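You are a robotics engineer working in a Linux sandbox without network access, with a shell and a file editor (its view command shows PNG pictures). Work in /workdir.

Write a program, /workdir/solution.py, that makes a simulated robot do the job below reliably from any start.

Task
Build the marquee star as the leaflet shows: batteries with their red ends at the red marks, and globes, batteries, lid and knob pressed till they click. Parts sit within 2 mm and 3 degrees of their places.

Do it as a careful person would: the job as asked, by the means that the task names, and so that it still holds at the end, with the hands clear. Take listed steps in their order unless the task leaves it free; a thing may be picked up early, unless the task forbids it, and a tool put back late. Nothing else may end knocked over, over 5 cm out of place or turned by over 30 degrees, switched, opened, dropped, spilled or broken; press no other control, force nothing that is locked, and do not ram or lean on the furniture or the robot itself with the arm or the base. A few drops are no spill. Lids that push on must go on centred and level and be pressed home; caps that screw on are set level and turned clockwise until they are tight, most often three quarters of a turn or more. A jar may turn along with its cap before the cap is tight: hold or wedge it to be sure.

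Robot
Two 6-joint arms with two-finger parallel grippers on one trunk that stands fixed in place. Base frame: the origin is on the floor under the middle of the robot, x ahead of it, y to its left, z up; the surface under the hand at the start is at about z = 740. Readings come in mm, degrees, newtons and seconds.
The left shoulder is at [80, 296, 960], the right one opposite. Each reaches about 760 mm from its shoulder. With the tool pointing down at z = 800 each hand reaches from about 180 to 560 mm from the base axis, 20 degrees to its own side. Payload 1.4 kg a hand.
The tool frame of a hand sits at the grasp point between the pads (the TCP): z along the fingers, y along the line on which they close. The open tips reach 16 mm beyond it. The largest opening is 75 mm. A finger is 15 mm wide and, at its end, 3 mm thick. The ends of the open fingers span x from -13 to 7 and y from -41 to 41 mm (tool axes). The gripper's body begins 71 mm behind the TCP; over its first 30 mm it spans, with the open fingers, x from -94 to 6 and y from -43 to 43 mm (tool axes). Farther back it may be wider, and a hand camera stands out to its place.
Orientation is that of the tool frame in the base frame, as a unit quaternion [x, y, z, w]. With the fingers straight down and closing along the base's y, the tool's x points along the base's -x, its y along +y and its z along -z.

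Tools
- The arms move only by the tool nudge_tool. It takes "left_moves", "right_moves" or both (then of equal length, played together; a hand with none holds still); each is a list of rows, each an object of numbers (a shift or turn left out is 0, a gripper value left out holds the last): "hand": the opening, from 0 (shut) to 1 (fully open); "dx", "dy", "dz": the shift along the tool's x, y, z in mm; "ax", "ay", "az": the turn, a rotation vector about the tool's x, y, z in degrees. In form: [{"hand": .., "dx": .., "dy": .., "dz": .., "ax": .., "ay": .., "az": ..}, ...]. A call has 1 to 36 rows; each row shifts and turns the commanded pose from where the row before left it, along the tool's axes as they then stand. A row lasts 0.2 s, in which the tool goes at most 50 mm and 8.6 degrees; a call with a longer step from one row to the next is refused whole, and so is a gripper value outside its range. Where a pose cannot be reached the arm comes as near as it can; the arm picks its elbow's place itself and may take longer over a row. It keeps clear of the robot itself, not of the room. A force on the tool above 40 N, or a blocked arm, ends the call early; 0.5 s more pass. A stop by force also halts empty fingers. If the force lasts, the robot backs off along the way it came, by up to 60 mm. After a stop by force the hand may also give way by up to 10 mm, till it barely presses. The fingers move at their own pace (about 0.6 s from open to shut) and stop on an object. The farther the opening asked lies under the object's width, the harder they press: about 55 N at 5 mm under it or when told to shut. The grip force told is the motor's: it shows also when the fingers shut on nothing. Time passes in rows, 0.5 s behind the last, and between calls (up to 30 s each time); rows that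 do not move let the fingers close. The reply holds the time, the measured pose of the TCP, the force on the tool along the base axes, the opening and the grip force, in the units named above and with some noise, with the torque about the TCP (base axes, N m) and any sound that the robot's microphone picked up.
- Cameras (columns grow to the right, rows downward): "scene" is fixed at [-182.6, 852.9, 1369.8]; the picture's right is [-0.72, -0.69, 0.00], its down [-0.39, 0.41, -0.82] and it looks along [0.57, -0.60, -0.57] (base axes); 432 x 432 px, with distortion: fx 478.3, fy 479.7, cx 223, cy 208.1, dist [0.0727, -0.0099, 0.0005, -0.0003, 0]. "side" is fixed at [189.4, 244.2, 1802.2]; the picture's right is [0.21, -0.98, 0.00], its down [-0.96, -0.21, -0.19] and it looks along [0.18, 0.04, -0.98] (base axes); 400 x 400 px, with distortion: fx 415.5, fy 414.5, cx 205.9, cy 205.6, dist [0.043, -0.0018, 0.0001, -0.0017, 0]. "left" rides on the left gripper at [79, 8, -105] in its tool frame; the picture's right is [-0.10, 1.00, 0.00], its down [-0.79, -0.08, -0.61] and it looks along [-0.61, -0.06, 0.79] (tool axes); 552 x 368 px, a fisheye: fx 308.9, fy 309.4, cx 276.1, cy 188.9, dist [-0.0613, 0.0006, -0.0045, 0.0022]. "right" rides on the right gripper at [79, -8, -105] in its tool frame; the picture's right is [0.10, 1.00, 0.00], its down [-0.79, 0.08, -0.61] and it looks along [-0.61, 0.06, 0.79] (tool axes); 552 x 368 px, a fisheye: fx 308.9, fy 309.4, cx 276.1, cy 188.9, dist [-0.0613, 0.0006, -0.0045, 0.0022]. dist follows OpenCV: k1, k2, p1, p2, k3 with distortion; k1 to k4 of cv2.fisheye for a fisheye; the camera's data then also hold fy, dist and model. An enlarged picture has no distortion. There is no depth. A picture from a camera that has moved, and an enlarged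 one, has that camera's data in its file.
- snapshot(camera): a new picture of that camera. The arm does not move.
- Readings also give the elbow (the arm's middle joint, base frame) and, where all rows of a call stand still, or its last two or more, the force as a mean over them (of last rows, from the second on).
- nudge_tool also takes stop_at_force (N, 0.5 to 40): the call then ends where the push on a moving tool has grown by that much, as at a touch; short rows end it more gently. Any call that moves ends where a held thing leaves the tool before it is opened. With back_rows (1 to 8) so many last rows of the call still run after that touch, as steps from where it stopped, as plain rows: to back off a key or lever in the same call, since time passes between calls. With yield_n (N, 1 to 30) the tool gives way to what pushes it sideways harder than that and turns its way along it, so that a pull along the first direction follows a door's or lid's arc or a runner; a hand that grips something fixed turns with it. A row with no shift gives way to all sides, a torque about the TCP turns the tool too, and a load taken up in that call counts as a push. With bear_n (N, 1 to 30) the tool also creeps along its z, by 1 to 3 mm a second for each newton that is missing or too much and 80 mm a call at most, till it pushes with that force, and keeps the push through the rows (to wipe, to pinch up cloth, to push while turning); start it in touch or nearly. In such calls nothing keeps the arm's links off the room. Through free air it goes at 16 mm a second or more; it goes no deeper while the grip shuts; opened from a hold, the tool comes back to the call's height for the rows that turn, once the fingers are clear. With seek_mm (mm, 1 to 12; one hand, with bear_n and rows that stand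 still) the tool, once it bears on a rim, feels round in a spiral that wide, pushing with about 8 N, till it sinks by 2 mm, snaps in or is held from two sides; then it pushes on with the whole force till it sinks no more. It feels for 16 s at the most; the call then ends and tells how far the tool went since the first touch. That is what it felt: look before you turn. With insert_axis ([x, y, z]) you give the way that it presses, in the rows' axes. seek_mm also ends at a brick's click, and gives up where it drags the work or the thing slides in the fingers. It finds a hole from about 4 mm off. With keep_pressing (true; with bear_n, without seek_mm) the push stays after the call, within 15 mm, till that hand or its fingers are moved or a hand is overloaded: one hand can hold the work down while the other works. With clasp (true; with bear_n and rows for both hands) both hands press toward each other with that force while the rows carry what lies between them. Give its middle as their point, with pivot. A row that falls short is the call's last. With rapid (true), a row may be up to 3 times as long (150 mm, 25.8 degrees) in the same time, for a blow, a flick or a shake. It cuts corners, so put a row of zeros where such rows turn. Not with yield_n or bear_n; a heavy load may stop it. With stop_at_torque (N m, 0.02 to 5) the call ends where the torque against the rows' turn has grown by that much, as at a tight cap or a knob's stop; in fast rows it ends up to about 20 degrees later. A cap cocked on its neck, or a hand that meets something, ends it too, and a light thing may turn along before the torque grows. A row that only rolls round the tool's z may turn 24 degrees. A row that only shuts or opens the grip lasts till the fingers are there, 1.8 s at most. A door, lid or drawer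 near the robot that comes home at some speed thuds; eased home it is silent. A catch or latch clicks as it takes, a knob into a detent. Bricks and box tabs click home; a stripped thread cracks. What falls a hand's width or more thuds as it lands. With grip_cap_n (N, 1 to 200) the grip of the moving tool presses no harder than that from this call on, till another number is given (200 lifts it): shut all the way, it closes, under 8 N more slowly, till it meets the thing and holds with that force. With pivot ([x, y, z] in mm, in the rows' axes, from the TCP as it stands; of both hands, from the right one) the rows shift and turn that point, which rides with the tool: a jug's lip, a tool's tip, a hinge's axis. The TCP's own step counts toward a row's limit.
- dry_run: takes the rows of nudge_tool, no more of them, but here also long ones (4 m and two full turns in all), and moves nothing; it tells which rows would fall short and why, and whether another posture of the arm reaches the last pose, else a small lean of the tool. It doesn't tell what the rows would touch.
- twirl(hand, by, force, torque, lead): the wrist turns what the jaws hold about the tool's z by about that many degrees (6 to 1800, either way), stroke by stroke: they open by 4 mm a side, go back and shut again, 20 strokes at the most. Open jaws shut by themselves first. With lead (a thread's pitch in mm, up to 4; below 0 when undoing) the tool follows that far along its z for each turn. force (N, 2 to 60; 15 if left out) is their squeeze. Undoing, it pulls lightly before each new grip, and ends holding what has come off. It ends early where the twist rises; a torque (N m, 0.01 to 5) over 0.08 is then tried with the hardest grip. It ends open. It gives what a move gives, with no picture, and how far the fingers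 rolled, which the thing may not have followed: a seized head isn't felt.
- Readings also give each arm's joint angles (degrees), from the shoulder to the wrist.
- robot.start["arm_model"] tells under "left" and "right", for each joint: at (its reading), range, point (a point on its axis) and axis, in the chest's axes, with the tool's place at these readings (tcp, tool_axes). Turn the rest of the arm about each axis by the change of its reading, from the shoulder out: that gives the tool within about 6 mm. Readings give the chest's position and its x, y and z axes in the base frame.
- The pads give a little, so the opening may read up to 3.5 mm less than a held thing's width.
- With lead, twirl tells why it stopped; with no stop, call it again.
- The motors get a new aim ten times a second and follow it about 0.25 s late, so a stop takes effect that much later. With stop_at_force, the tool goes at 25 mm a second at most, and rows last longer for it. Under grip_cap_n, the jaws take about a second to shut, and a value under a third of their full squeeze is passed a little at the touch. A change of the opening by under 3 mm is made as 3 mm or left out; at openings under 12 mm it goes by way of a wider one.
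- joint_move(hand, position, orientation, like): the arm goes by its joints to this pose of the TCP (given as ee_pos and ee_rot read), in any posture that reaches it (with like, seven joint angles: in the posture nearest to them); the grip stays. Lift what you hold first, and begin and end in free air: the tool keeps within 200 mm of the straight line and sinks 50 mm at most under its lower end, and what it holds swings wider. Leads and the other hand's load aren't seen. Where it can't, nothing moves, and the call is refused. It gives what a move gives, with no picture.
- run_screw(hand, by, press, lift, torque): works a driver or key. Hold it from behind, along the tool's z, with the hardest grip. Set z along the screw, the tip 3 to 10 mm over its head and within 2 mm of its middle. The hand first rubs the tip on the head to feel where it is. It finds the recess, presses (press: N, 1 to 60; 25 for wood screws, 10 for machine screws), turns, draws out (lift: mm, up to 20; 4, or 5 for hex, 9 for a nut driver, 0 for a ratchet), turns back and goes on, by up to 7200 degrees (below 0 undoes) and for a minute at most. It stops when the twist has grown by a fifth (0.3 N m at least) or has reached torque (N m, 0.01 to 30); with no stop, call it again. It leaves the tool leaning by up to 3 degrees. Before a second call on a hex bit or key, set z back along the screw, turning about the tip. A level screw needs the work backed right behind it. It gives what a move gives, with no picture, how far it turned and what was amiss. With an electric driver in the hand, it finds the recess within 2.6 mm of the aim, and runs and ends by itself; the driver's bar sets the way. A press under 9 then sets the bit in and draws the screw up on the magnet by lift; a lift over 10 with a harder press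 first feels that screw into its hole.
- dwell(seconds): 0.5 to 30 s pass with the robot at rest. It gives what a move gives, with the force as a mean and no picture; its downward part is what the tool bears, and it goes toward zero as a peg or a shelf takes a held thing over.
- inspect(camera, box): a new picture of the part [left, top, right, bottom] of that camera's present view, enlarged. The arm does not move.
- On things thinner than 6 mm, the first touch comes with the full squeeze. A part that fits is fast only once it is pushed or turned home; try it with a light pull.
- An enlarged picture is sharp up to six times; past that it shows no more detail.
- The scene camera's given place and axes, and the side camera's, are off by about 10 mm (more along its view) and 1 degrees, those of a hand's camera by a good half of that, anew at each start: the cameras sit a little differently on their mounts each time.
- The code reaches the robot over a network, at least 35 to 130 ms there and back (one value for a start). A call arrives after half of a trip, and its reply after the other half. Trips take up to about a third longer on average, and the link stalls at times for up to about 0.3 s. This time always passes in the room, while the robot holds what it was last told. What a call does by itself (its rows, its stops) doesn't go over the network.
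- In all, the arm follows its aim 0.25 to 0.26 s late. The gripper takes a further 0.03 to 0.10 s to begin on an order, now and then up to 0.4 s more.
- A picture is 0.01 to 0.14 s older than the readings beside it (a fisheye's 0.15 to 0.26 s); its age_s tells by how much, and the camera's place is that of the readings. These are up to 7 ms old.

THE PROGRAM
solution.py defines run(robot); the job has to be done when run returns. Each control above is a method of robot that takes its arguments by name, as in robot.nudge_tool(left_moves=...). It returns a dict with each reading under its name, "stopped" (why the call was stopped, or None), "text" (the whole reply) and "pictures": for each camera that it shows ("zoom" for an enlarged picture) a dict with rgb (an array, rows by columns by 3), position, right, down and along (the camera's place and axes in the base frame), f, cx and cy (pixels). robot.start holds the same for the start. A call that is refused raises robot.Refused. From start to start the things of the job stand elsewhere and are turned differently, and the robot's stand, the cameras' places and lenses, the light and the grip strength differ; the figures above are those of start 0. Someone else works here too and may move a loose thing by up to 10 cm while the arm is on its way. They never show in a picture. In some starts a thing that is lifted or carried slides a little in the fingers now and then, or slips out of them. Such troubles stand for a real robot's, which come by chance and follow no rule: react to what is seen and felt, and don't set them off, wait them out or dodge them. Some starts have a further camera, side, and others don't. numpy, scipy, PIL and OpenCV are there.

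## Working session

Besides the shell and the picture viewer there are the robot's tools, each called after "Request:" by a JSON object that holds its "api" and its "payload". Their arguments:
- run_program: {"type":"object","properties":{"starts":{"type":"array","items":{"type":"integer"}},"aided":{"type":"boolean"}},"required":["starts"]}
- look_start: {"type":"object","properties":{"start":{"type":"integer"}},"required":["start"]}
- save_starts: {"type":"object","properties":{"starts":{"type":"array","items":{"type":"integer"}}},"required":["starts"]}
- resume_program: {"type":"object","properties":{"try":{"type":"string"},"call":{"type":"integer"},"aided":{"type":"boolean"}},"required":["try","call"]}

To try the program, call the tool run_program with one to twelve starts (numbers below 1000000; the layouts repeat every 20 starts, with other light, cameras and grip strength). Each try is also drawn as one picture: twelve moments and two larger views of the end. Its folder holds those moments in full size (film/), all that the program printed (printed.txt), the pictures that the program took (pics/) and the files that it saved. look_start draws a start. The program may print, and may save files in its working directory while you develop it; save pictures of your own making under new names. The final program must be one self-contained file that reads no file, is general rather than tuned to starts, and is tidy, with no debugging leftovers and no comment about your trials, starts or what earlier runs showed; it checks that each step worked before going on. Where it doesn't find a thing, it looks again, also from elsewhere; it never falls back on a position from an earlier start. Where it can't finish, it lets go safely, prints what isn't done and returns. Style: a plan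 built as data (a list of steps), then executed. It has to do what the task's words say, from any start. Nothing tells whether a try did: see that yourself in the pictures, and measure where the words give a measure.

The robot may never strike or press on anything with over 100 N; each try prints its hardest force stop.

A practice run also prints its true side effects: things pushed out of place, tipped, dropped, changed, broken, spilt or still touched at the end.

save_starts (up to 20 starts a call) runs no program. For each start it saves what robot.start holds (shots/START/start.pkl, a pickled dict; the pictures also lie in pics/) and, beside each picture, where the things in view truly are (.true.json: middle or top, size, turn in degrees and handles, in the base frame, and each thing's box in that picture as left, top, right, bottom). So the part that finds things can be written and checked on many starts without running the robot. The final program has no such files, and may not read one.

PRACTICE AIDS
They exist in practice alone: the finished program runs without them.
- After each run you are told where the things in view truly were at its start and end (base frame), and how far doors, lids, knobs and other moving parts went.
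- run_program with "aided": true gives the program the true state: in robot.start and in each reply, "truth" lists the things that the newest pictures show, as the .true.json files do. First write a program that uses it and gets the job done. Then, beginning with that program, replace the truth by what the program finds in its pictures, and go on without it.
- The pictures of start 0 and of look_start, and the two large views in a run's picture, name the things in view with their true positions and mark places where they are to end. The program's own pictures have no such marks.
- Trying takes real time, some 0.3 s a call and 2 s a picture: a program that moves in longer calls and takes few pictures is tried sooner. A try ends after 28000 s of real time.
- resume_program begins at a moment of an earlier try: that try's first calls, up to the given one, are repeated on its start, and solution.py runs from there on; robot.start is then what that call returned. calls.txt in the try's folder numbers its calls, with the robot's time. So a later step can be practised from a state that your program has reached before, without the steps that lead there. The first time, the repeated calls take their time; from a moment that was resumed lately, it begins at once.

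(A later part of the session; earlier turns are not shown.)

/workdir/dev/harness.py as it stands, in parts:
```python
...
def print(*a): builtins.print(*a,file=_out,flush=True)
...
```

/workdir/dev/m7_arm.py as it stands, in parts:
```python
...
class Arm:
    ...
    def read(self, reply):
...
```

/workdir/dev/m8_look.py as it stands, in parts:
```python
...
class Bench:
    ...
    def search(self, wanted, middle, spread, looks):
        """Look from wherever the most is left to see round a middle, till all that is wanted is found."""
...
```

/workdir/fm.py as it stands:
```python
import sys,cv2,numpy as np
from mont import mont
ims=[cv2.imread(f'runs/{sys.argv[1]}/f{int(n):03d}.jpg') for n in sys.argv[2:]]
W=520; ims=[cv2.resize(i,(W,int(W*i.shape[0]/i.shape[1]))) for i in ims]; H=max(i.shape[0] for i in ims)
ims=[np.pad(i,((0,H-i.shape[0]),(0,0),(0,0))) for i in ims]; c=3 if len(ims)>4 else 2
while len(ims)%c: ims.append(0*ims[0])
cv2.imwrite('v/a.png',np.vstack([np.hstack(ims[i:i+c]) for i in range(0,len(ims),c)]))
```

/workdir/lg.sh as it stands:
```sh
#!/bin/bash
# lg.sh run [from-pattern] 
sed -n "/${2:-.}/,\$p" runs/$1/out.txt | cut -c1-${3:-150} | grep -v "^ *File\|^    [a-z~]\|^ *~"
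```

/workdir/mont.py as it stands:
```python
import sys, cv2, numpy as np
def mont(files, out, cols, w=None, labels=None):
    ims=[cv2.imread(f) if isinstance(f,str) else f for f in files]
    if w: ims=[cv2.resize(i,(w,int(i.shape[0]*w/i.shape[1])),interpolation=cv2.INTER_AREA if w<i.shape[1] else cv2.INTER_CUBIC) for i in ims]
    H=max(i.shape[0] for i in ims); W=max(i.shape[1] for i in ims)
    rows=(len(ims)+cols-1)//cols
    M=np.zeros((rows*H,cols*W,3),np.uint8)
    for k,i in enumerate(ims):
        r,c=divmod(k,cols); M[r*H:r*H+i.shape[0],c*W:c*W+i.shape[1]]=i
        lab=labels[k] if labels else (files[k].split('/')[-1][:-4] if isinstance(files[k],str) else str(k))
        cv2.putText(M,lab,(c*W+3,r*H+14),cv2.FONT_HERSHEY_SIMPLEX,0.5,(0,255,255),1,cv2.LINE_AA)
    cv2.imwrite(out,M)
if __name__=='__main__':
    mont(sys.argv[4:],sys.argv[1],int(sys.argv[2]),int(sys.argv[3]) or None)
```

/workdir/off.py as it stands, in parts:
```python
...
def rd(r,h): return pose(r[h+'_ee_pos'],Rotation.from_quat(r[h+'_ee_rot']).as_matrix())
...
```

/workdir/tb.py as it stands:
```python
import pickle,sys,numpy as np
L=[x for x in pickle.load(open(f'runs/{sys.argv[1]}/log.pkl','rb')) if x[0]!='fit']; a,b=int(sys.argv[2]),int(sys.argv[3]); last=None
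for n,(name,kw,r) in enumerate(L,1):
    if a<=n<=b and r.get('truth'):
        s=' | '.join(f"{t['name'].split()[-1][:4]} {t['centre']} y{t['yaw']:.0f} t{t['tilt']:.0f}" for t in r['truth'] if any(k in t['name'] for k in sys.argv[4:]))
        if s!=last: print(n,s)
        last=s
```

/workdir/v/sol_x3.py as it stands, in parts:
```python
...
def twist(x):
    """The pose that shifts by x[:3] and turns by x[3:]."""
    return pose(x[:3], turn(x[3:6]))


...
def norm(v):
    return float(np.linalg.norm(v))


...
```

View /workdir/v/a.png

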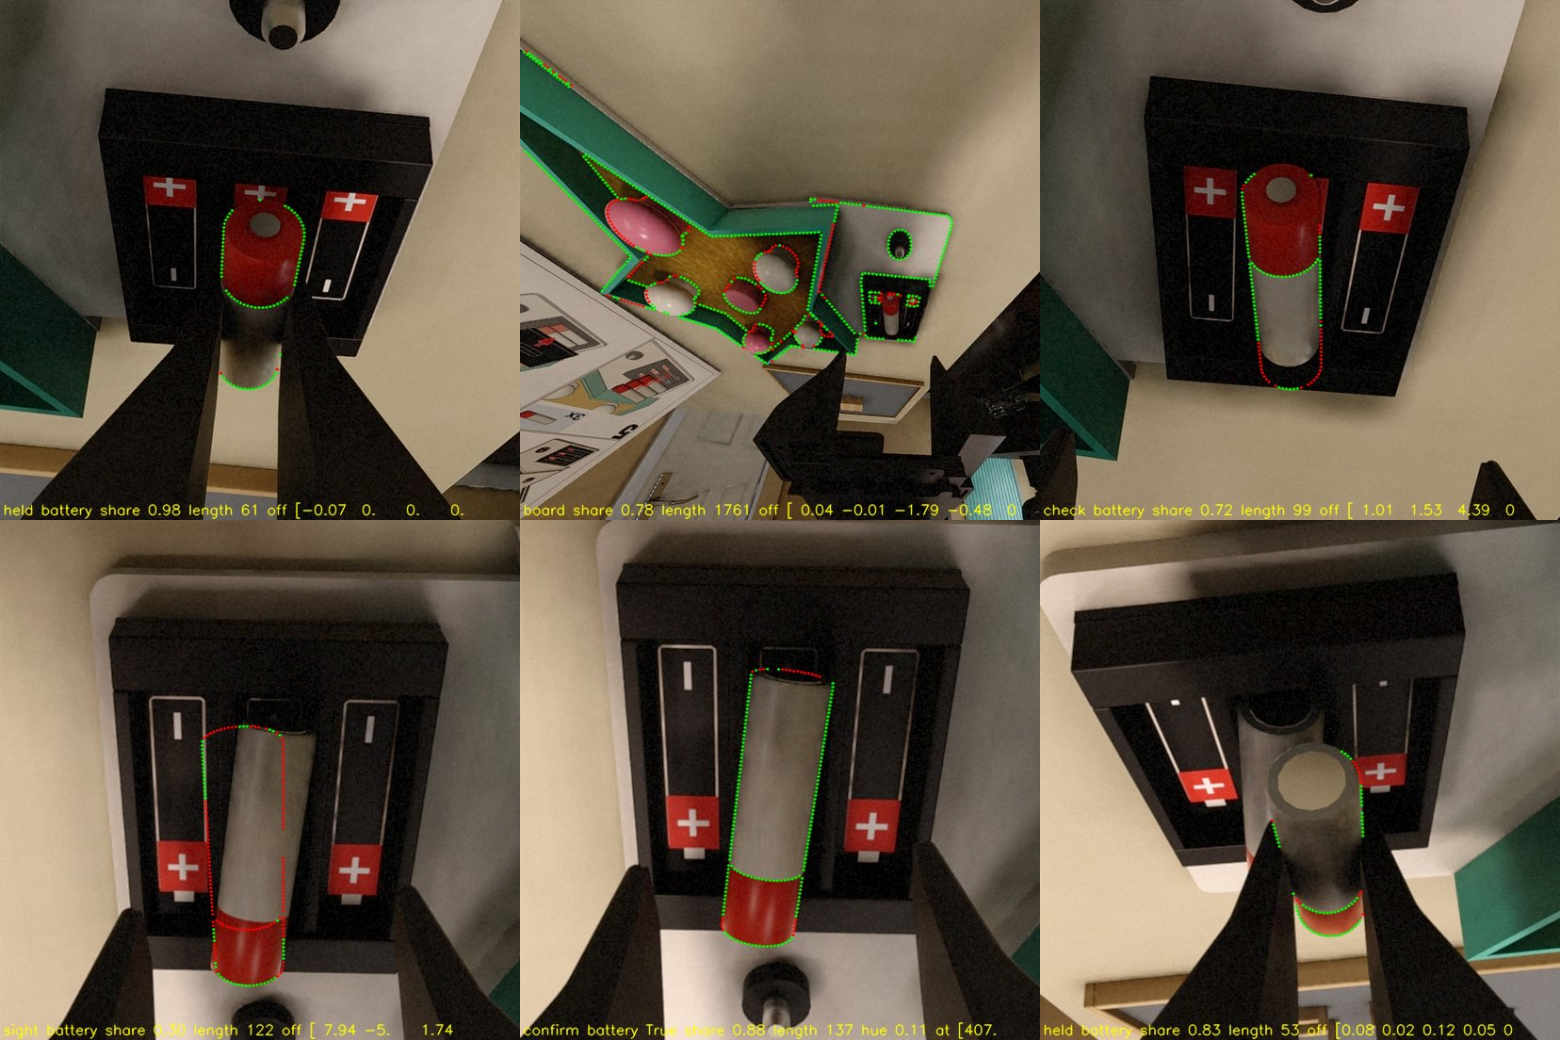

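```bash
cd /workdir && cat > tc.py <<'EOF'
exec(open('off.py').read())
L=[x for x in pickle.load(open(f'runs/{sys.argv[1]}/log.pkl','rb')) if x[0]!='fit']; a,b=int(sys.argv[2]),int(sys.argv[3])
prev=None
for n,(name,kw,r) in enumerate(L,1):
    if name=='nudge_tool':
        if a<=n<=b:
            h=[k for k in kw if 'moves' in k][0][:-6]; T=rd(prev,h); T0=T.copy()
            for row in kw[h+'_moves']: T=T@twist([row[k] for k in('dx','dy','dz','ax','ay','az')])
            odd=[l for l in r['text'].split('\n') if not l.startswith(('time_s','left_','right_','chest','left j','right j','truth','stops')) and 'of its own' not in l]
            print(n,h[0],len(kw[h+'_moves']),'cmd',T[:3,3]-T0[:3,3],'moved',np.array(r[h+'_ee_pos'])-T0[:3,3],'at',r[h+'_ee_pos'],'F',r.get(h+'_mean force',r[h+'_wrist_force']),'w',r[h+'_width'],' '.join(odd)[-95:])
        prev=r
EOF
python3 tc.py 027_start1 470 490; python3 tc.py 027_start6 468 483;  python3 tc.py 027_start6 511 516; python3 tc.py 027_start1 346 352
cat > /tmp/t.py <<'EOF'
import re,glob,pickle,numpy as np
A=[]
for d in sorted(glob.glob('runs/027*')):
    L=[x for x in pickle.load(open(d+'/log.pkl','rb')) if x[0]!='fit']
    for l in open(d+'/out.txt'):
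        m=re.search(r'^ *(\d+) .*settle (\d) \[(.*?)\]',l)
        if m:
            n,kw,r=L[int(m[1])-1]; h=[k for k in kw if 'moves' in k][0][:-6]
            A.append([int(d[-1]),int(m[1]),int(m[2]),*map(float,m[3].split()),*r.get(h+'_mean force',r[h+'_wrist_force'])])
A=np.array(A); np.set_printoptions(precision=1,suppress=True,linewidth=200)
print(len(A)); print(A[(A[:,5]>2.8)|(A[:,8]>3.5)|(np.hypot(A[:,3],A[:,4])>3.5)])
EOF
python3 /tmp/t.py
```

```text
470 r 11 cmd [ 0.04  0.41 -0.64] moved [ 0.2  0.7 -0.5] at [227.1, 115.0, 787.9] F [-0.44, -0.87, 0.48] w 16.3 
472 r 5 cmd [ -0.04   0.08 -12.9 ] moved [  0.6   0.8 -10.7] at [227.7, 115.8, 777.2] F [0.6, -0.5, 1.9] w 16.3 
473 r 4 cmd [  0.23 -11.3  -13.9 ] moved [ 1.2 -1.3 -0.6] at [228.9, 114.5, 776.6] F [-0.7, -1.36, 6.06] w 16.3 
474 r 6 cmd [ -0.59 -11.19 -17.09] moved [ 0.5 -0.4 -1.3] at [229.4, 114.1, 775.3] F [-0.03, -0.8, 10.68] w 16.3 
475 r 6 cmd [ -2.34 -12.64 -21.52] moved [ 0.1 -0.5 -1.3] at [229.5, 113.6, 774.0] F [0.88, 0.2, 17.15] w 16.3 heard: snap
476 r 3 cmd [ -1.95  -7.36 -13.37] moved [-0.1  0.   0. ] at [229.4, 113.6, 774.0] F [0.3, -0.7, 16.3] w 16.3 e arm can: row 1 (row 1: the arm would meet the robot's body; short by 15.0 mm and 2.0 degrees)
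477 r 5 cmd [0. 0. 0.] moved [ 1.  -4.5 -9.5] at [230.4, 109.1, 764.5] F [-0.83, 0.03, 14.01] w 26.2 
478 r 10 cmd [-0.53  0.75 38.47] moved [-2.4 -5.5  1.6] at [228.0, 103.6, 766.1] F [0.5, 2.1, 2.1] w 26.6 
480 r 5 cmd [0. 0. 0.] moved [-1.9 -5.8  1.1] at [226.1, 97.8, 767.2] F [-0.87, -0.25, 2.23] w 37.6 
481 r 11 cmd [-6.15 -8.7   6.52] moved [-2.9 -7.9  1.9] at [223.2, 89.9, 769.1] F [0.1, 0.7, 0.5] w 37.6 
482 r 26 cmd [ -30.31 -580.75  187.71] moved [ -6.  -13.2   4.5] at [217.2, 76.7, 773.6] F [-0.8, -0.6, 14.1] w 74.1 e arm can: row 2 (row 2: the arm would meet the robot's body; short by 17.0 mm and 2.0 degrees)
483 r 5 cmd [0. 0. 0.] moved [0. 0. 0.] at [217.2, 76.7, 773.6] F [-0.01, -0.15, 14.52] w 74.1 
484 r 10 cmd [ 1.46  2.13 45.69] moved [-0.5 -3.5  2.2] at [216.7, 73.2, 775.8] F [-0.4, 1.5, -0.7] w 74.9 
485 r 25 cmd [ -22.15 -564.64  155.62] moved [ 0.4  0.7 -2.1] at [217.1, 73.9, 773.7] F [1.2, 1.0, 12.6] w 74.5 he arm can: row 2 (row 2: the arm would meet the robot's body; short by 7.0 mm and 0.0 degrees)
486 r 5 cmd [0. 0. 0.] moved [ 0.2 -0.3  0. ] at [217.3, 73.6, 773.7] F [0.99, 1.19, 11.53] w 74.5 
487 r 10 cmd [ 1.35  1.93 45.62] moved [-0.3 -8.4  4.9] at [217.0, 65.2, 778.6] F [0.5, 1.6, -2.1] w 74.9 
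488 r 24 cmd [ -23.06 -557.62  169.13] moved [ -19.8 -560.2  187.9] at [197.2, -495.0, 966.5] F [0.65, -1.52, 0.65] w 74.9 
468 l 19 cmd [ -8.15 249.24 -17.92] moved [ -5.3 244.3  -4.5] at [407.3, 90.4, 802.4] F [0.12, 0.28, 1.41] w 12.8 
471 l 13 cmd [  1.51  -3.55 -24.45] moved [  7.7  -5.4 -19.7] at [415.0, 85.0, 782.7] F [0.15, 0.51, 2.92] w 12.8 
472 l 10 cmd [-3.61  1.23 -2.95] moved [ 0.5  1.9 -0.8] at [415.5, 86.9, 781.9] F [2.18, 1.23, 5.95] w 12.8 
473 l 10 cmd [-3.87 -0.03 -2.54] moved [-2.2  0.3  0.5] at [413.3, 87.2, 782.4] F [-0.46, 1.56, 4.51] w 12.8 
474 l 10 cmd [-2.61 -0.16 -2.73] moved [-0.1 -0.5 -0.2] at [413.2, 86.7, 782.2] F [0.33, 2.14, 6.46] w 12.8 
475 l 10 cmd [-2.57  0.14 -2.58] moved [-0.4  0.1 -0.1] at [412.8, 86.8, 782.1] F [1.22, 2.02, 7.0] w 12.8 
477 l 10 cmd [-4.41  0.3  -3.43] moved [ 0.  -0.1 -0.3] at [412.8, 86.7, 781.8] F [1.28, 2.58, 8.93] w 12.8 
478 l 10 cmd [-3.52  0.26 -2.96] moved [-0.3 -0.2 -0.4] at [412.5, 86.5, 781.4] F [1.66, 2.85, 10.41] w 12.8 
479 l 10 cmd [-3.4   0.35 -2.66] moved [-0.1 -0.3 -0.2] at [412.4, 86.2, 781.2] F [2.62, 3.82, 11.75] w 12.8 
480 l 10 cmd [-3.31  0.48 -2.6 ] moved [-0.9  0.   0.1] at [411.5, 86.2, 781.3] F [1.69, 4.01, 11.34] w 12.8 
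481 l 11 cmd [-2.79  0.53 -2.6 ] moved [ 0.  -0.2 -0.1] at [411.5, 86.0, 781.2] F [1.45, 4.25, 11.15] w 12.8 
482 l 10 cmd [ 6.05 -2.93 53.38] moved [-27.1   6.6  11.9] at [384.4, 92.6, 793.1] F [0.7, 0.5, -2.0] w 12.8 
483 l 21 cmd [ -10.04 -236.26  -33.87] moved [  -5.8 -243.2  -12.6] at [378.6, -150.6, 780.5] F [-0.21, 0.38, 0.51] w 12.8 
511 l 13 cmd [ -6.51   2.79 -26.9 ] moved [ -3.9   1.7 -18.6] at [403.0, 79.7, 786.6] F [0.27, -0.25, 4.22] w 12.8 
512 l 10 cmd [-1.43  0.66 -5.07] moved [ 0.5  0.6 -1. ] at [403.5, 80.3, 785.6] F [-1.02, 1.8, 5.27] w 12.8 
513 l 10 cmd [-1.71  0.32 -4.47] moved [ 0.9  0.2 -0.5] at [404.4, 80.5, 785.1] F [1.76, -1.27, 6.39] w 12.8 
514 l 10 cmd [-2.33  0.18 -4.1 ] moved [ 0.5  0.9 -1.1] at [404.9, 81.4, 784.0] F [-0.41, 1.13, 7.4] w 12.8 
515 l 10 cmd [-2.54 -0.33 -3.49] moved [ 1.8  0.4 -2. ] at [406.7, 81.8, 782.0] F [1.43, 0.77, 8.09] w 12.8 
516 l 10 cmd [ 4.46 -4.02 52.79] moved [-10.    1.4  19.6] at [396.7, 83.2, 801.6] F [-0.1, 0.8, -0.8] w 12.8 
348 l 13 cmd [ -2.66  -0.36 -27.48] moved [-2.4  0.2  2.4] at [222.0, 186.4, 816.3] F [-0.9, 0.5, 1.2] w 0.0 he arm can: row 6 (row 6: the arm would meet the robot's body; short by 5.0 mm and 0.0 degrees)
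349 l 23 cmd [-14.73 318.73 133.68] moved [-15.9 317.1 133. ] at [206.1, 503.5, 949.3] F [-0.94, -1.56, -0.84] w 74.5 
350 r 36 cmd [  39.4   656.54 -154.47] moved [  41.2  657.9 -146.4] at [237.8, 167.3, 808.0] F [-0.49, -1.4, 0.59] w 38.8 
352 r 15 cmd [ -2.52   6.23 -37.15] moved [ -2.    6.4 -36.7] at [235.8, 173.7, 771.3] F [0.12, -0.23, 1.34] w 22.8 
437
[[  0.  302.    0.    4.    0.9   3.8  -2.1  -0.4   1. ]
 [  2.  146.    1.   -2.6   1.6  -1.9   4.   -0.1   3.7]
 [  2.  148.    3.    1.9  -1.2   3.3   0.7  -0.2   0.8]
 [  3.  222.    0.    0.3   0.9   2.9   0.2  -0.    1.3]
 [  3.  454.    0.    1.4   1.7   5.8   0.9   0.6   0.3]
 [  6.  166.    0.    3.4  -1.2   3.2  -1.1   0.3   1. ]
 [  6.  388.    0.    3.6  -1.1   2.3  -1.4   0.    0.8]
 [  6.  471.    0.    6.3  -2.1   4.8   0.1   0.5   2.9]
 [  6.  472.    1.    6.9  -0.    4.1   2.2   1.2   6. ]
 [  6.  473.    2.    4.6   0.2   4.5  -0.5   1.6   4.5]
 [  6.  474.    3.    4.5  -0.3   4.2   0.3   2.1   6.5]
 [  6.  475.    4.    4.   -0.2   4.2   1.2   2.    7. ]
 [  6.  477.    0.    6.1  -0.4   4.8   1.3   2.6   8.9]
 [  6.  478.    1.    6.   -0.6   4.3   1.7   2.9  10.4]
 [  6.  479.    2.    5.9  -0.9   4.2   2.6   3.8  11.8]
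 [  6.  480.    3.    5.   -0.9   4.2   1.7   4.   11.3]
 [  6.  481.    4.    5.   -1.2   4.1   1.4   4.2  11.2]
 [  6.  511.    0.    2.6  -1.    8.4   0.3  -0.2   4.2]
 [  6.  512.    1.    2.9  -0.6   7.4  -1.    1.8   5.3]
 [  6.  513.    2.    4.2  -0.1   6.8   1.8  -1.3   6.4]
 [  6.  514.    3.    4.5   0.8   5.8  -0.4   1.1   7.4]
 [  6.  515.    4.    6.5   1.2   3.7   1.4   0.8   8.1]
 [  6.  532.    0.   -1.1   1.1   7.8  -0.6   0.7   5.3]
 [  6.  533.    1.    0.3  -0.5   8.3  -1.4   1.2   8.2]
 [  6.  534.    2.   -0.4   0.3   7.3  -2.    1.4   9.3]
 [  6.  535.    3.   -1.4   0.7   6.7  -3.3   2.8  11.1]
 [  6.  536.    4.   -2.1   0.8   5.4  -3.6   2.3  12.3]
 [  6.  538.    0.   -2.6   1.4   5.2  -3.    2.2  13.9]]
```

```bash
cd /workdir && cat > ins.py <<'EOF'
import re,sys,glob,numpy as np
def vec(s): return np.array([float(x) for x in s.replace(',',' ').split()])
want=sys.argv[2] if len(sys.argv)>2 else ''
for d in sorted(glob.glob(f'runs/{sys.argv[1]}*')):
    line=''; head=''
    def flush():
        global line
        if line and re.search(want,line): print(line)
        line=''
    for l in open(d+'/out.txt'):
        if ' LEG ' in l:
            flush()
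            m=re.search(r'LEG (.*?): (\w+) cost (\S+) last (\w+) w (\S+).*put \[(.*?)\] z \[(.*?)\]',l); p,z=vec(m[6]),vec(m[7])
            sh=np.array([60,300 if m[2]=='left' else -300]); r=p[:2]-sh; R=np.linalg.norm(r); r/=R
            k=[x for x in('liner','rim','globe','lid','battery','knob') if x in m[1][:14]][0]
            head=f"{d.split('start')[1]:>3} {l[:4]} {k[:5]:5} {m[2][0]} w{float(m[5]):.0f} c{m[3]} R{R:.0f} r{np.degrees(np.arcsin(z[:2]@r)):.0f} t{np.degrees(np.arcsin(z[1]*r[0]-z[0]*r[1])):.0f}"
        m=re.search(r'\d (down|bear \d+) miss \[(.*?)\]',l)
        if m:
            v=vec(m[2])
            if m[1]=='down': line=(line+' |' if line else head)+' d[%.1f %.1f %.1f]'%tuple(v)
            else: line+=' %s:%.1f'%(m[1][5:],v[2])
        if line and 'snap' in l: line+=' SNAP'
        m=re.search(r'press (\d+)',l)
        if m and line: line+=' p'+m[1]
        m=re.search(r'check .*share (\S+).*off \[(.*?)\]',l)
        if m and line: line+=' chk %s '%m[1]+' '.join('%.1f'%x for x in vec(m[2]))
    flush()
EOF
python3 ins.py 027
```

```text
  0   69 liner l w24 c0.1 R411 r5 t-3 d[-0.6 0.1 0.0] 4:-0.5 chk 0.96 -0.3 0.7 0.9 -0.1 -0.1 -0.2
  0   96 rim   l w4 c0.0 R420 r0 t0 d[0.0 -0.2 -0.5] 4:-1.4 chk 0.82 -0.9 0.1 -0.4 0.7 0.8 0.1
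  0  115 globe l w25 c0.2 R466 r-1 t-0 d[0.7 -0.2 2.9] 4:2.0 8:0.7 SNAP 13:-1.0
  0  164 globe l w25 c0.1 R435 r4 t-2 d[0.5 -0.1 2.2] 4:1.4 8:0.4 SNAP 13:-1.4
  0  216 globe l w25 c0.1 R427 r4 t1 d[0.4 -0.5 2.0] 4:1.2 8:0.6 SNAP 13:-1.2
  0  261 globe l w25 c0.1 R372 r3 t4 d[0.7 0.0 1.0] 4:0.7 8:-0.0 SNAP 13:-1.6
  0  310 globe l w25 c1.1 R365 r9 t-17 d[0.2 -0.6 1.4] 4:0.9 8:0.4 SNAP 13:-1.3
  0  331 batte l w50 c0.8 R287 r-1 t0 d[-0.4 0.4 8.6] chk 0.97 0.1 -0.6 7.5 0.1 -0.9 -0.5 p8 SNAP p13
  0  359 batte l w50 c0.7 R305 r0 t0 d[-0.4 -0.1 8.1] chk 0.97 0.1 -0.4 7.3 -0.1 -0.8 -0.7 SNAP p8
  0  384 batte l w50 c0.7 R269 r0 t0 d[0.9 -0.2 7.9] chk 0.96 0.1 0.1 7.6 0.2 -0.0 0.0 p8 SNAP p13
  0  409 lid   l w26 c0.1 R286 r6 t-1 d[0.8 0.2 0.8] 4:0.6 8:0.2 SNAP 13:-1.0
  0  429 knob  l w18 c1.0 R284 r0 t0 d[1.1 -1.6 0.9] 4:-2.4 8:-3.0 SNAP 13:-4.2
  1   86 liner l w24 c0.1 R324 r0 t0 d[-0.2 0.5 -0.0] 4:-0.2 chk 0.92 -0.9 0.1 0.9 -0.0 0.1 0.1
  1  109 rim   l w4 c0.0 R379 r0 t0 d[-0.5 0.1 -0.3] 4:-1.0 chk 0.80 -0.3 1.1 -1.4 1.0 -0.9 -0.0
  1  127 rim   l w4 c0.0 R315 r0 t-0 d[-0.7 0.1 -0.3] 4:-0.6 chk 0.92 0.7 0.1 -0.7 0.0 -0.3 0.0
  1  159 globe l w25 c0.0 R377 r0 t-0 d[0.4 -0.4 2.8] 4:2.4 8:1.6 SNAP 13:-0.1
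  1  195 globe l w25 c0.1 R328 r5 t0 d[0.1 -0.3 1.0] 4:0.7 8:0.2 SNAP 13:-1.4
  1  219 globe r w25 c2.3 R504 r13 t-15 d[0.7 0.7 2.5] 4:1.9 8:1.1 SNAP 13:-0.3
  1  254 globe l w25 c0.1 R274 r1 t5 d[-0.4 0.0 2.4] 4:2.4 8:1.8 SNAP 13:0.4
  1  310 globe l w25 c0.1 R297 r4 t-3 d[0.2 -0.2 2.1] 4:1.8 8:1.2 SNAP 13:-0.1
  1  331 batte l w14 c1.5 R202 r2 t-5 d[-0.3 -0.1 7.9] chk 0.87 0.4 0.0 6.0 0.4 -0.9 0.2
  1  348 batte r w14 c2.5 R510 r18 t4 d[0.0 0.1 8.7] chk 0.98 -0.7 0.1 5.5 -0.1 -5.4 -0.5 SNAP p8
  1  374 batte l w50 c2.6 R217 r-0 t-0 d[0.8 -0.1 8.2] chk 0.88 0.0 0.1 7.8 -0.5 -0.4 -0.3 p8 SNAP p13
  1  413 batte l w50 c5.1 R188 r-5 t-3 d[-0.2 -0.1 8.8] chk 0.94 0.1 -0.3 8.3 -0.5 -0.2 0.3 p8 SNAP p13
  1  439 lid   r w6 c1.3 R511 r18 t4 d[0.2 0.1 1.7] 4:0.5 SNAP 8:-1.2
  1  458 knob  r w18 c0.3 R458 r2 t12 d[0.3 0.8 2.5] 4:1.8 8:0.5 SNAP 13:-0.9
  2   72 liner l w24 c0.0 R472 r0 t0 d[0.1 -0.2 0.2] 4:-0.6 chk 0.99 -0.2 0.3 0.7 -0.2 0.1 -0.1
  2  101 rim   l w4 c0.0 R420 r-1 t-0 d[0.4 -0.1 -0.8] 4:-1.8 chk 0.88 0.1 0.0 -0.6 -0.0 0.1 -0.2
  2  135 globe l w25 c2.3 R522 r8 t-23 d[0.5 0.3 2.5] 4:0.9 8:-0.9 SNAP 13:-3.4
  2  183 globe l w25 c0.9 R471 r10 t0 d[2.4 -1.6 0.7] 4:-0.4 8:-1.7 SNAP 13:-4.1
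  3   75 liner l w24 c0.0 R480 r0 t0 d[0.8 -0.2 -0.1] 4:-1.3 chk 0.97 0.2 0.2 0.8 -0.1 -0.3 0.0
  3   99 rim   l w4 c0.0 R432 r0 t-0 d[0.6 -0.6 -0.3] 4:-1.7 chk 0.96 -0.2 0.4 -0.4 0.2 -0.1 0.1
  3  148 globe l w25 c2.0 R528 r9 t-23 d[0.9 -0.2 2.2] 4:0.6 8:-1.5 SNAP 13:-4.1
  3  190 globe l w25 c0.5 R474 r14 t2 d[0.4 -0.6 1.9] 4:0.7 8:-1.1 SNAP 13:-3.8
  3  241 globe l w25 c0.8 R514 r15 t12 d[0.8 -0.4 1.1] 4:-0.5 8:-2.3 SNAP 13:-5.4
  3  290 globe l w25 c0.1 R428 r0 t5 d[0.2 -0.4 1.6] 4:0.6 8:-0.9 SNAP 13:-3.2
  3  335 globe l w25 c0.1 R454 r4 t-3 d[-1.3 0.2 8.0] 4:7.2 | d[1.7 -0.9 4.0] 4:0.2 8:-1.5 SNAP 13:-4.1
  3  375 batte r w14 c1.1 R509 r14 t11 d[0.3 1.6 11.8] chk 1.00 -0.7 -0.2 5.0 -0.0 -0.2 -0.2 p8 SNAP p13
  3  417 batte l w50 c1.0 R374 r-0 t-0 d[-0.0 -0.8 8.7] chk 0.86 0.1 -0.8 8.5 -0.7 -2.1 -1.4 SNAP p8
  3  444 batte r w50 c3.8 R500 r3 t-5 d[0.1 -0.3 8.4] chk 0.93 0.3 -0.6 7.0 -0.3 -1.6 0.4 p8 SNAP p13
  3  472 lid   r w6 c0.8 R509 r15 t10 d[0.8 0.7 1.1] 4:-0.2 8:-1.6 SNAP 13:-4.5
  3  499 knob  r w18 c0.1 R465 r-0 t0 d[0.6 0.5 1.2] 4:-0.2 8:-1.6 SNAP 13:-4.1
  4   98 liner l w24 c0.0 R416 r0 t0 d[-0.4 -0.5 0.3] 4:-0.7 chk 0.97 -0.4 0.1 0.5 0.0 0.0 0.0
  4  122 rim   l w4 c0.1 R393 r0 t0 d[1.0 -0.0 0.2] 4:-1.0 chk 0.91 -0.2 -0.2 -0.6 0.2 0.5 -0.1
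  4  151 globe l w25 c0.9 R469 r2 t-20 d[0.5 0.1 2.4] 4:1.4 8:-0.1 SNAP 13:-2.3
  4  172 globe l w25 c2.1 R423 r28 t-9 d[1.2 -0.4 1.5] 4:0.5 SNAP 8:-1.4
  4  207 globe l w25 c0.1 R442 r4 t2 d[0.3 -0.2 1.5] 4:0.7 8:-0.1 SNAP 13:-2.2
  4  254 globe l w25 c0.1 R369 r2 t4 d[-0.1 0.0 2.1] 4:1.6 8:0.8 SNAP 13:-0.9
  4  307 globe l w25 c0.1 R378 r3 t-3 d[0.2 -1.1 1.7] 4:1.1 8:0.5 SNAP 13:-1.5
  4  327 batte l w50 c0.8 R289 r-1 t-0 d[-0.2 0.4 7.4] chk 0.94 0.0 -0.6 7.8 -1.2 -0.2 -0.5 p8 SNAP p13
  4  353 batte l w50 c1.5 R305 r6 t1 d[-0.8 0.1 8.9] chk 0.94 0.0 -1.3 7.4 -1.0 0.7 -0.1 p8 SNAP p13
  4  378 batte l w50 c2.3 R270 r0 t0 d[1.8 -0.4 8.2] chk 0.94 0.1 0.0 7.7 -0.2 -0.2 0.5 p8 SNAP p13
  4  402 lid   l w6 c1.1 R287 r3 t-18 d[-0.1 0.4 1.1] 4:0.6 8:-0.2 SNAP 13:-1.5
  4  423 knob  r w18 c2.1 R563 r30 t-0 d[0.2 0.3 1.3] 4:-0.1 8:-1.3 SNAP 13:-4.1
  6   66 liner l w24 c1.0 R519 r18 t-0 d[1.6 -1.4 -0.7] 4:-2.5 chk 0.96 0.5 0.6 -0.0 -0.5 0.2 -0.1
  6   90 rim   l w4 c0.2 R476 r0 t0 d[1.3 0.0 -0.7] 4:-2.0 chk 0.94 0.7 -0.3 -0.3 0.2 -0.3 -0.0
  6  122 globe l w25 c4.7 R564 r29 t8 d[1.5 -0.4 1.5] 4:0.1 8:-1.7 SNAP 13:-4.4
  6  178 globe l w25 c1.1 R510 r19 t1 d[0.3 -0.4 8.8] 4:8.4 | d[1.6 -0.4 8.0] 4:7.2 | d[1.7 -0.4 7.9] 4:7.2 | d[2.6 -0.9 7.9] 4:7.5 | d[2.0 -0.9 8.0] 4:7.3 | d[2.6 -1.3 2.1] 4:0.6 8:-1.1 SNAP 13:-3.3
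  6  280 globe r w25 c4.0 R596 r34 t-6 d[0.3 0.2 2.3] 4:0.1 8:-1.2 SNAP 13:-4.4
  6  328 globe l w25 c0.4 R468 r-1 t-0 d[0.6 -0.2 1.1] 4:0.2 8:-0.9 SNAP 13:-3.0
  6  400 globe l w25 c1.5 R499 r14 t-6 d[0.4 -0.6 2.2] 4:1.3 8:-0.1 SNAP 13:-2.2
  6  423 batte r w14 c2.5 R518 r16 t18 d[-0.1 -1.1 7.9] chk 0.72 1.0 1.5 4.4 0.2 -0.7 6.7 p8 p13 p18
  6  555 batte l w50 c3.9 R401 r5 t4 d[0.0 -0.4 9.0] chk 0.95 0.2 -0.8 7.9 1.1 -0.4 -0.3 SNAP p8
  6  593 batte l w50 c0.9 R416 r0 t0 d[-0.5 0.0 8.7] chk 0.96 0.2 -0.5 6.9 -0.3 -0.3 -0.4 p8 SNAP p13
  6  636 batte l w50 c0.9 R387 r0 t0 d[0.2 -0.2 8.2] chk 0.96 0.1 -0.8 7.4 -0.0 1.6 0.5 p8 SNAP p13
  6  662 lid   r w6 c1.2 R512 r17 t17 d[0.3 1.0 1.4] 4:0.2 SNAP 8:-2.1
  6  687 knob  r w18 c0.9 R477 r-0 t0 d[0.3 -0.1 1.6] 4:-0.3 8:-1.5 SNAP 13:-3.7
```

```bash
cd /workdir && ./lg.sh 027_start6 "^ 178 .*LEG" 200 | sed -n '1,/DONE 3/p' | grep -v "settle\|relaxed\|bear\|board share" | head -70; python3 tb.py 027_start6 186 252 pink backboard | cut -c1-120 | awk 'NR%2'
```

```text
 178  466.3 LEG pink globe on the left: left cost 1.1 last True w 24.6 take [429.37 -32.38 768.88] z [ 0.34  0.   -0.94] put [544.69 140.58 780.95] z [ 0.32 -0.09 -0.94]
 181  484.6 sight pink globe share 0.84 length 88 off [-0.79  1.25  0.76  0.    0.   24.  ] at [432.68 -31.12 758.36] axis [0. 0. 1.] error -0.8 hue 0.14 [f070]
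 181  484.6 take changes by [ 0.74  1.25 -0.27  0.   -0.    0.  ] cost 3.3
 183  490.5 gripped width 23.0 for 24.6 miss [ 0.61 -0.2  -0.18] force [ 1.07 -0.52  1.75]
 184  493.0 lifted width 23.0 force [ 0.7  0.5 -0.9]
 187  497.5 held pink globe share 0.81 length 69 off [ 0.2  -0.08 -0.76  0.29 -0.2  -1.33] in tool [ 0.19  0.   13.11] [f072]
 187  497.5 seat share 0.74 length 65 off [-1.54 -1.22 -0.09  0.    0.   -0.09] [f073]
 187  497.5 put changes by [ 2.82 -0.06 -1.29 -0.04 -0.23  0.02] cost 3.4 miss [ 1.81 -0.46 38.13] turn 0.6 lead [-1.13  0.35  0.  ]
 190  504.2 held pink globe share 0.78 length 71 off [-0.16  0.13  0.   -1.27 -0.92  0.14] in tool [ 0.37  0.06 13.04] [f074]
 190  504.2 seat share 0.92 length 64 off [-0.4  -0.26 -0.03 -0.   -0.    0.1 ] [f075]
 190  504.2 put changes by [-0.04  0.05 -0.05 -0.77  1.34  0.27] cost 3.3 miss [ 0.6  -0.4  11.11] turn 1.5 lead [-1.13  0.35  0.  ]
 193  510.1 held pink globe share 0.75 length 71 off [-0.1   0.04  0.04 -0.26 -0.47  0.04] in tool [ 0.46  0.06 12.97] [f076]
 193  510.1 seat share 0.00 length 0 off [0. 0. 0. 0. 0. 0.]
 193  510.1 put changes by [-0.21 -0.01  0.07 -0.06  0.54  0.02] cost 3.3 miss [-0.79  0.02 10.49] turn 0.4 lead [-1.13  0.35  0.  ]
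 194  512.0 down miss [ 0.26 -0.41  8.83] force [ 1.8 -0.4  5.8]
 199  516.8 held pink globe share 0.74 length 73 off [-0.43  0.22  0.35 -0.27 -0.31  0.19] in tool [ 0.81  0.1  12.49] [f078]
 199  516.8 seat share 0.81 length 75 off [-1.56 -1.49 -0.12  0.    0.   -0.03] [f079]
 199  516.8 put changes by [-0.65  1.39 -0.92 -0.14  0.33  0.05] cost 3.3 miss [-0.08 -0.09 13.5 ] turn 0.8 lead [-1.89  0.54  0.  ]
 202  522.6 held pink globe share 0.75 length 71 off [ 0.01 -0.01  0.02  0.08  0.27 -0.03] in tool [ 0.8   0.1  12.47] [f080]
 202  522.6 seat share 0.96 length 63 off [-0.09 -0.26 -0.01  0.01  0.01 -0.14] [f081]
 202  522.6 put changes by [ 0.22 -0.01 -0.03 -0.04 -0.29  0.01] cost 3.3 miss [ 0.36 -0.18 10.94] turn 0.3 lead [-1.89  0.54  0.  ]
 203  524.6 down miss [ 1.57 -0.4   8.01] force [ 0.8 -1.1  5.1]
 208  529.3 held pink globe share 0.71 length 70 off [-0.11  0.06  0.09 -0.06 -0.05 -0.28] in tool [ 0.89  0.11 12.35] [f083]
 208  529.3 seat share 0.87 length 71 off [-1.24 -1.74 -0.13  0.    0.   -0.09] [f084]
 208  529.3 put changes by [-2.05 -1.12  0.78  0.    0.07 -0.  ] cost 3.4 miss [-1.86  2.62 15.85] turn 0.4 lead [-0.15  0.09  0.  ]
 211  535.4 held pink globe share 0.73 length 71 off [-0.01 -0.02 -0.01  0.08 -0.08 -0.08] in tool [ 0.89  0.09 12.35] [f085]
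 211  535.4 seat share 0.78 length 84 off [-1.99  0.33 -0.04  0.    0.   -0.1 ] [f086]
 211  535.4 put changes by [ 0.27  2.03 -0.03  0.09  0.04 -0.03] cost 3.4 miss [-0.79 -1.52 12.66] turn 0.4 lead [-0.15  0.09  0.  ]
 213  538.6 held pink globe share 0.68 length 70 off [ 0.01  0.    0.02 -0.04  0.02 -0.01] in tool [ 0.88  0.1  12.34] [f087]
 213  538.6 seat share 0.94 length 62 off [ 0.03  0.05  0.   -0.   -0.    0.02] [f088]
 213  538.6 put changes by [-0.02 -0.02  0.03 -0.04 -0.    0.01] cost 3.4 miss [ 0.27  0.39 11.11] turn 0.3 lead [-0.15  0.09  0.  ]
 214  540.5 down miss [ 1.72 -0.36  7.91] force [-1.1  1.   4.2]
 219  545.3 held pink globe share 0.70 length 72 off [ 0.01  0.01 -0.    0.06  0.17  0.23] in tool [ 0.87  0.11 12.34] [f090]
 219  545.3 seat share 0.90 length 71 off [-1.65 -1.34 -0.1   0.    0.   -0.02] [f091]
 219  545.3 put changes by [ 2.34 -1.13 -0.82 -0.05 -0.2   0.01] cost 3.3 miss [ 3.53  1.81 14.2 ] turn 0.3 lead [-2.68  0.74  0.  ]
 221  548.6 held pink globe share 0.74 length 71 off [-0.02 -0.   -0.   -0.09 -0.16  0.11] in tool [ 0.89  0.1  12.34] [f092]
 221  548.6 seat share 0.92 length 64 off [-0.32 -0.55 -0.04  0.01  0.01 -0.2 ] [f093]
 221  548.6 put changes by [ 0.37  0.11 -0.11 -0.03  0.18  0.01] cost 3.3 miss [ 1.09 -0.12 12.4 ] turn 0.3 lead [-2.68  0.74  0.  ]
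 224  554.5 held pink globe share 0.72 length 71 off [-0.05  0.04  0.03 -0.32 -0.21  0.16] in tool [ 0.94  0.13 12.29] [f094]
 224  554.5 seat share 0.96 length 63 off [ 0.04  0.04  0.   -0.   -0.    0.  ] [f095]
 224  554.5 put changes by [-0.16 -0.09  0.06 -0.2   0.31  0.07] cost 3.4 miss [-0.52 -0.1  10.87] turn 0.2 lead [-2.68  0.74  0.  ]
 225  556.6 down miss [ 2.62 -0.91  7.93] force [-0.1  0.2  5.1]
 230  561.3 held pink globe share 0.72 length 72 off [ 0.03 -0.03 -0.01  0.37  0.16 -0.29] in tool [ 0.9   0.1  12.31] [f097]
 230  561.3 seat share 0.84 length 78 off [-1.68 -1.21 -0.09  0.    0.   -0.04] [f098]
 230  561.3 put changes by [-3.59  0.07  1.22  0.29 -0.3  -0.1 ] cost 3.4 miss [ 0.2   0.28 16.99] turn 0.7 lead [ 0.72 -0.13  0.  ]
 234  570.0 held pink globe share 0.72 length 71 off [-0.02 -0.01  0.   -0.02 -0.05 -0.  ] in tool [ 0.91  0.09 12.31] [f099]
 234  570.0 seat share 0.96 length 63 off [-0.17 -0.39 -0.02  0.01  0.01 -0.19] [f100]
 234  570.0 put changes by [ 0.22  0.04 -0.06 -0.01  0.05  0.  ] cost 3.4 miss [ 0.17 -0.17 11.84] turn 0.3 lead [ 0.72 -0.13  0.  ]
 235  572.0 down miss [ 2.05 -0.91  7.98] force [-0.9 -0.2  4.5]
 240  576.8 held pink globe share 0.72 length 67 off [ 0.12 -0.04 -0.08  0.01  0.24 -0.67] in tool [ 0.82  0.1  12.43] [f102]
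 240  576.8 seat share 0.84 length 76 off [-1.78 -1.13 -0.1   0.    0.   -0.05] [f103]
 240  576.8 put changes by [ 1.43 -0.41 -0.61 -0.09 -0.24  0.03] cost 3.4 miss [ 3.49 -0.07 14.28] turn 0.3 lead [-1.13  0.34  0.  ]
 244  585.6 held pink globe share 0.71 length 71 off [-0.01 -0.    0.   -0.09 -0.16 -0.12] in tool [ 0.83  0.1  12.42] [f104]
 244  585.6 seat share 0.95 length 64 off [-0.43 -0.48 -0.03  0.    0.   -0.05] [f105]
 244  585.6 put changes by [ 0.48  0.24 -0.13 -0.03  0.18  0.01] cost 3.4 miss [ 0.16 -0.71 12.45] turn 0.5 lead [-1.13  0.34  0.  ]
 245  587.7 down miss [ 2.63 -1.34  2.11] force [ 3.5 -0.6  0.5]
 248  592.7 REPLY heard: snap
 252  600.0 DONE 3 pink globe on the left
186 back [511.0, 83.0, 751.0] y-85 t0 | glob [545.0, -189.0, 758.0] y29 t90 | glob [548.0, 139.0, 806.0] y77 t1
189 back [511.0, 83.0, 751.0] y-85 t0 | glob [545.0, -189.0, 758.0] y29 t90 | glob [546.0, 140.0, 779.0] y77 t0
192 back [511.0, 83.0, 751.0] y-85 t0 | glob [545.0, -189.0, 758.0] y29 t90 | glob [545.0, 140.0, 778.0] y77 t2
196 back [511.0, 83.0, 751.0] y-85 t0 | glob [545.0, -189.0, 758.0] y29 t90 | glob [546.0, 139.0, 777.0] y77 t1
200 back [511.0, 83.0, 751.0] y-85 t0 | glob [545.0, -189.0, 758.0] y29 t90 | glob [547.0, 142.0, 782.0] y77 t2
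203 back [511.0, 83.0, 751.0] y-85 t0 | glob [545.0, -189.0, 758.0] y29 t90 | glob [548.0, 141.0, 777.0] y78 t2
206 back [511.0, 83.0, 751.0] y-85 t0 | glob [545.0, -189.0, 758.0] y29 t90 | glob [545.0, 142.0, 783.0] y77 t3
210 back [511.0, 83.0, 751.0] y-85 t0 | glob [545.0, -189.0, 758.0] y29 t90 | glob [548.0, 140.0, 781.0] y77 t3
214 back [511.0, 83.0, 751.0] y-85 t0 | glob [545.0, -189.0, 758.0] y29 t90 | glob [550.0, 141.0, 777.0] y78 t2
217 back [511.0, 83.0, 751.0] y-85 t0 | glob [545.0, -189.0, 758.0] y29 t90 | glob [548.0, 142.0, 782.0] y78 t2
222 back [511.0, 83.0, 751.0] y-85 t0 | glob [545.0, -189.0, 758.0] y29 t90 | glob [544.0, 142.0, 779.0] y78 t3
225 back [511.0, 83.0, 751.0] y-85 t0 | glob [545.0, -189.0, 758.0] y29 t90 | glob [548.0, 140.0, 777.0] y77 t2
231 back [511.0, 83.0, 751.0] y-85 t0 | glob [545.0, -189.0, 758.0] y29 t90 | glob [550.0, 140.0, 782.0] y77 t2
233 back [511.0, 83.0, 751.0] y-85 t0 | glob [545.0, -189.0, 758.0] y29 t90 | glob [549.0, 140.0, 780.0] y77 t3
236 back [511.0, 83.0, 751.0] y-85 t0 | glob [545.0, -189.0, 758.0] y29 t90 | glob [551.0, 140.0, 777.0] y78 t2
238 back [511.0, 83.0, 751.0] y-85 t0 | glob [545.0, -189.0, 758.0] y29 t90 | glob [550.0, 140.0, 782.0] y78 t3
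242 back [511.0, 83.0, 751.0] y-85 t0 | glob [545.0, -189.0, 758.0] y29 t90 | glob [548.0, 142.0, 783.0] y77 t2
245 back [511.0, 83.0, 751.0] y-85 t0 | glob [545.0, -189.0, 758.0] y29 t90 | glob [549.0, 138.0, 771.0] y78 t2
248 back [511.0, 83.0, 751.0] y-85 t0 | glob [545.0, -189.0, 758.0] y29 t90 | glob [549.0, 138.0, 769.0] y78 t1
251 back [511.0, 83.0, 751.0] y-85 t0 | glob [545.0, -189.0, 758.0] y29 t90 | glob [549.0, 138.0, 769.0] y78 t0
```

```bash
cd /workdir && python3 fm.py 027_start6 77 79 80 81 92 93
```

```text
(no output)
```

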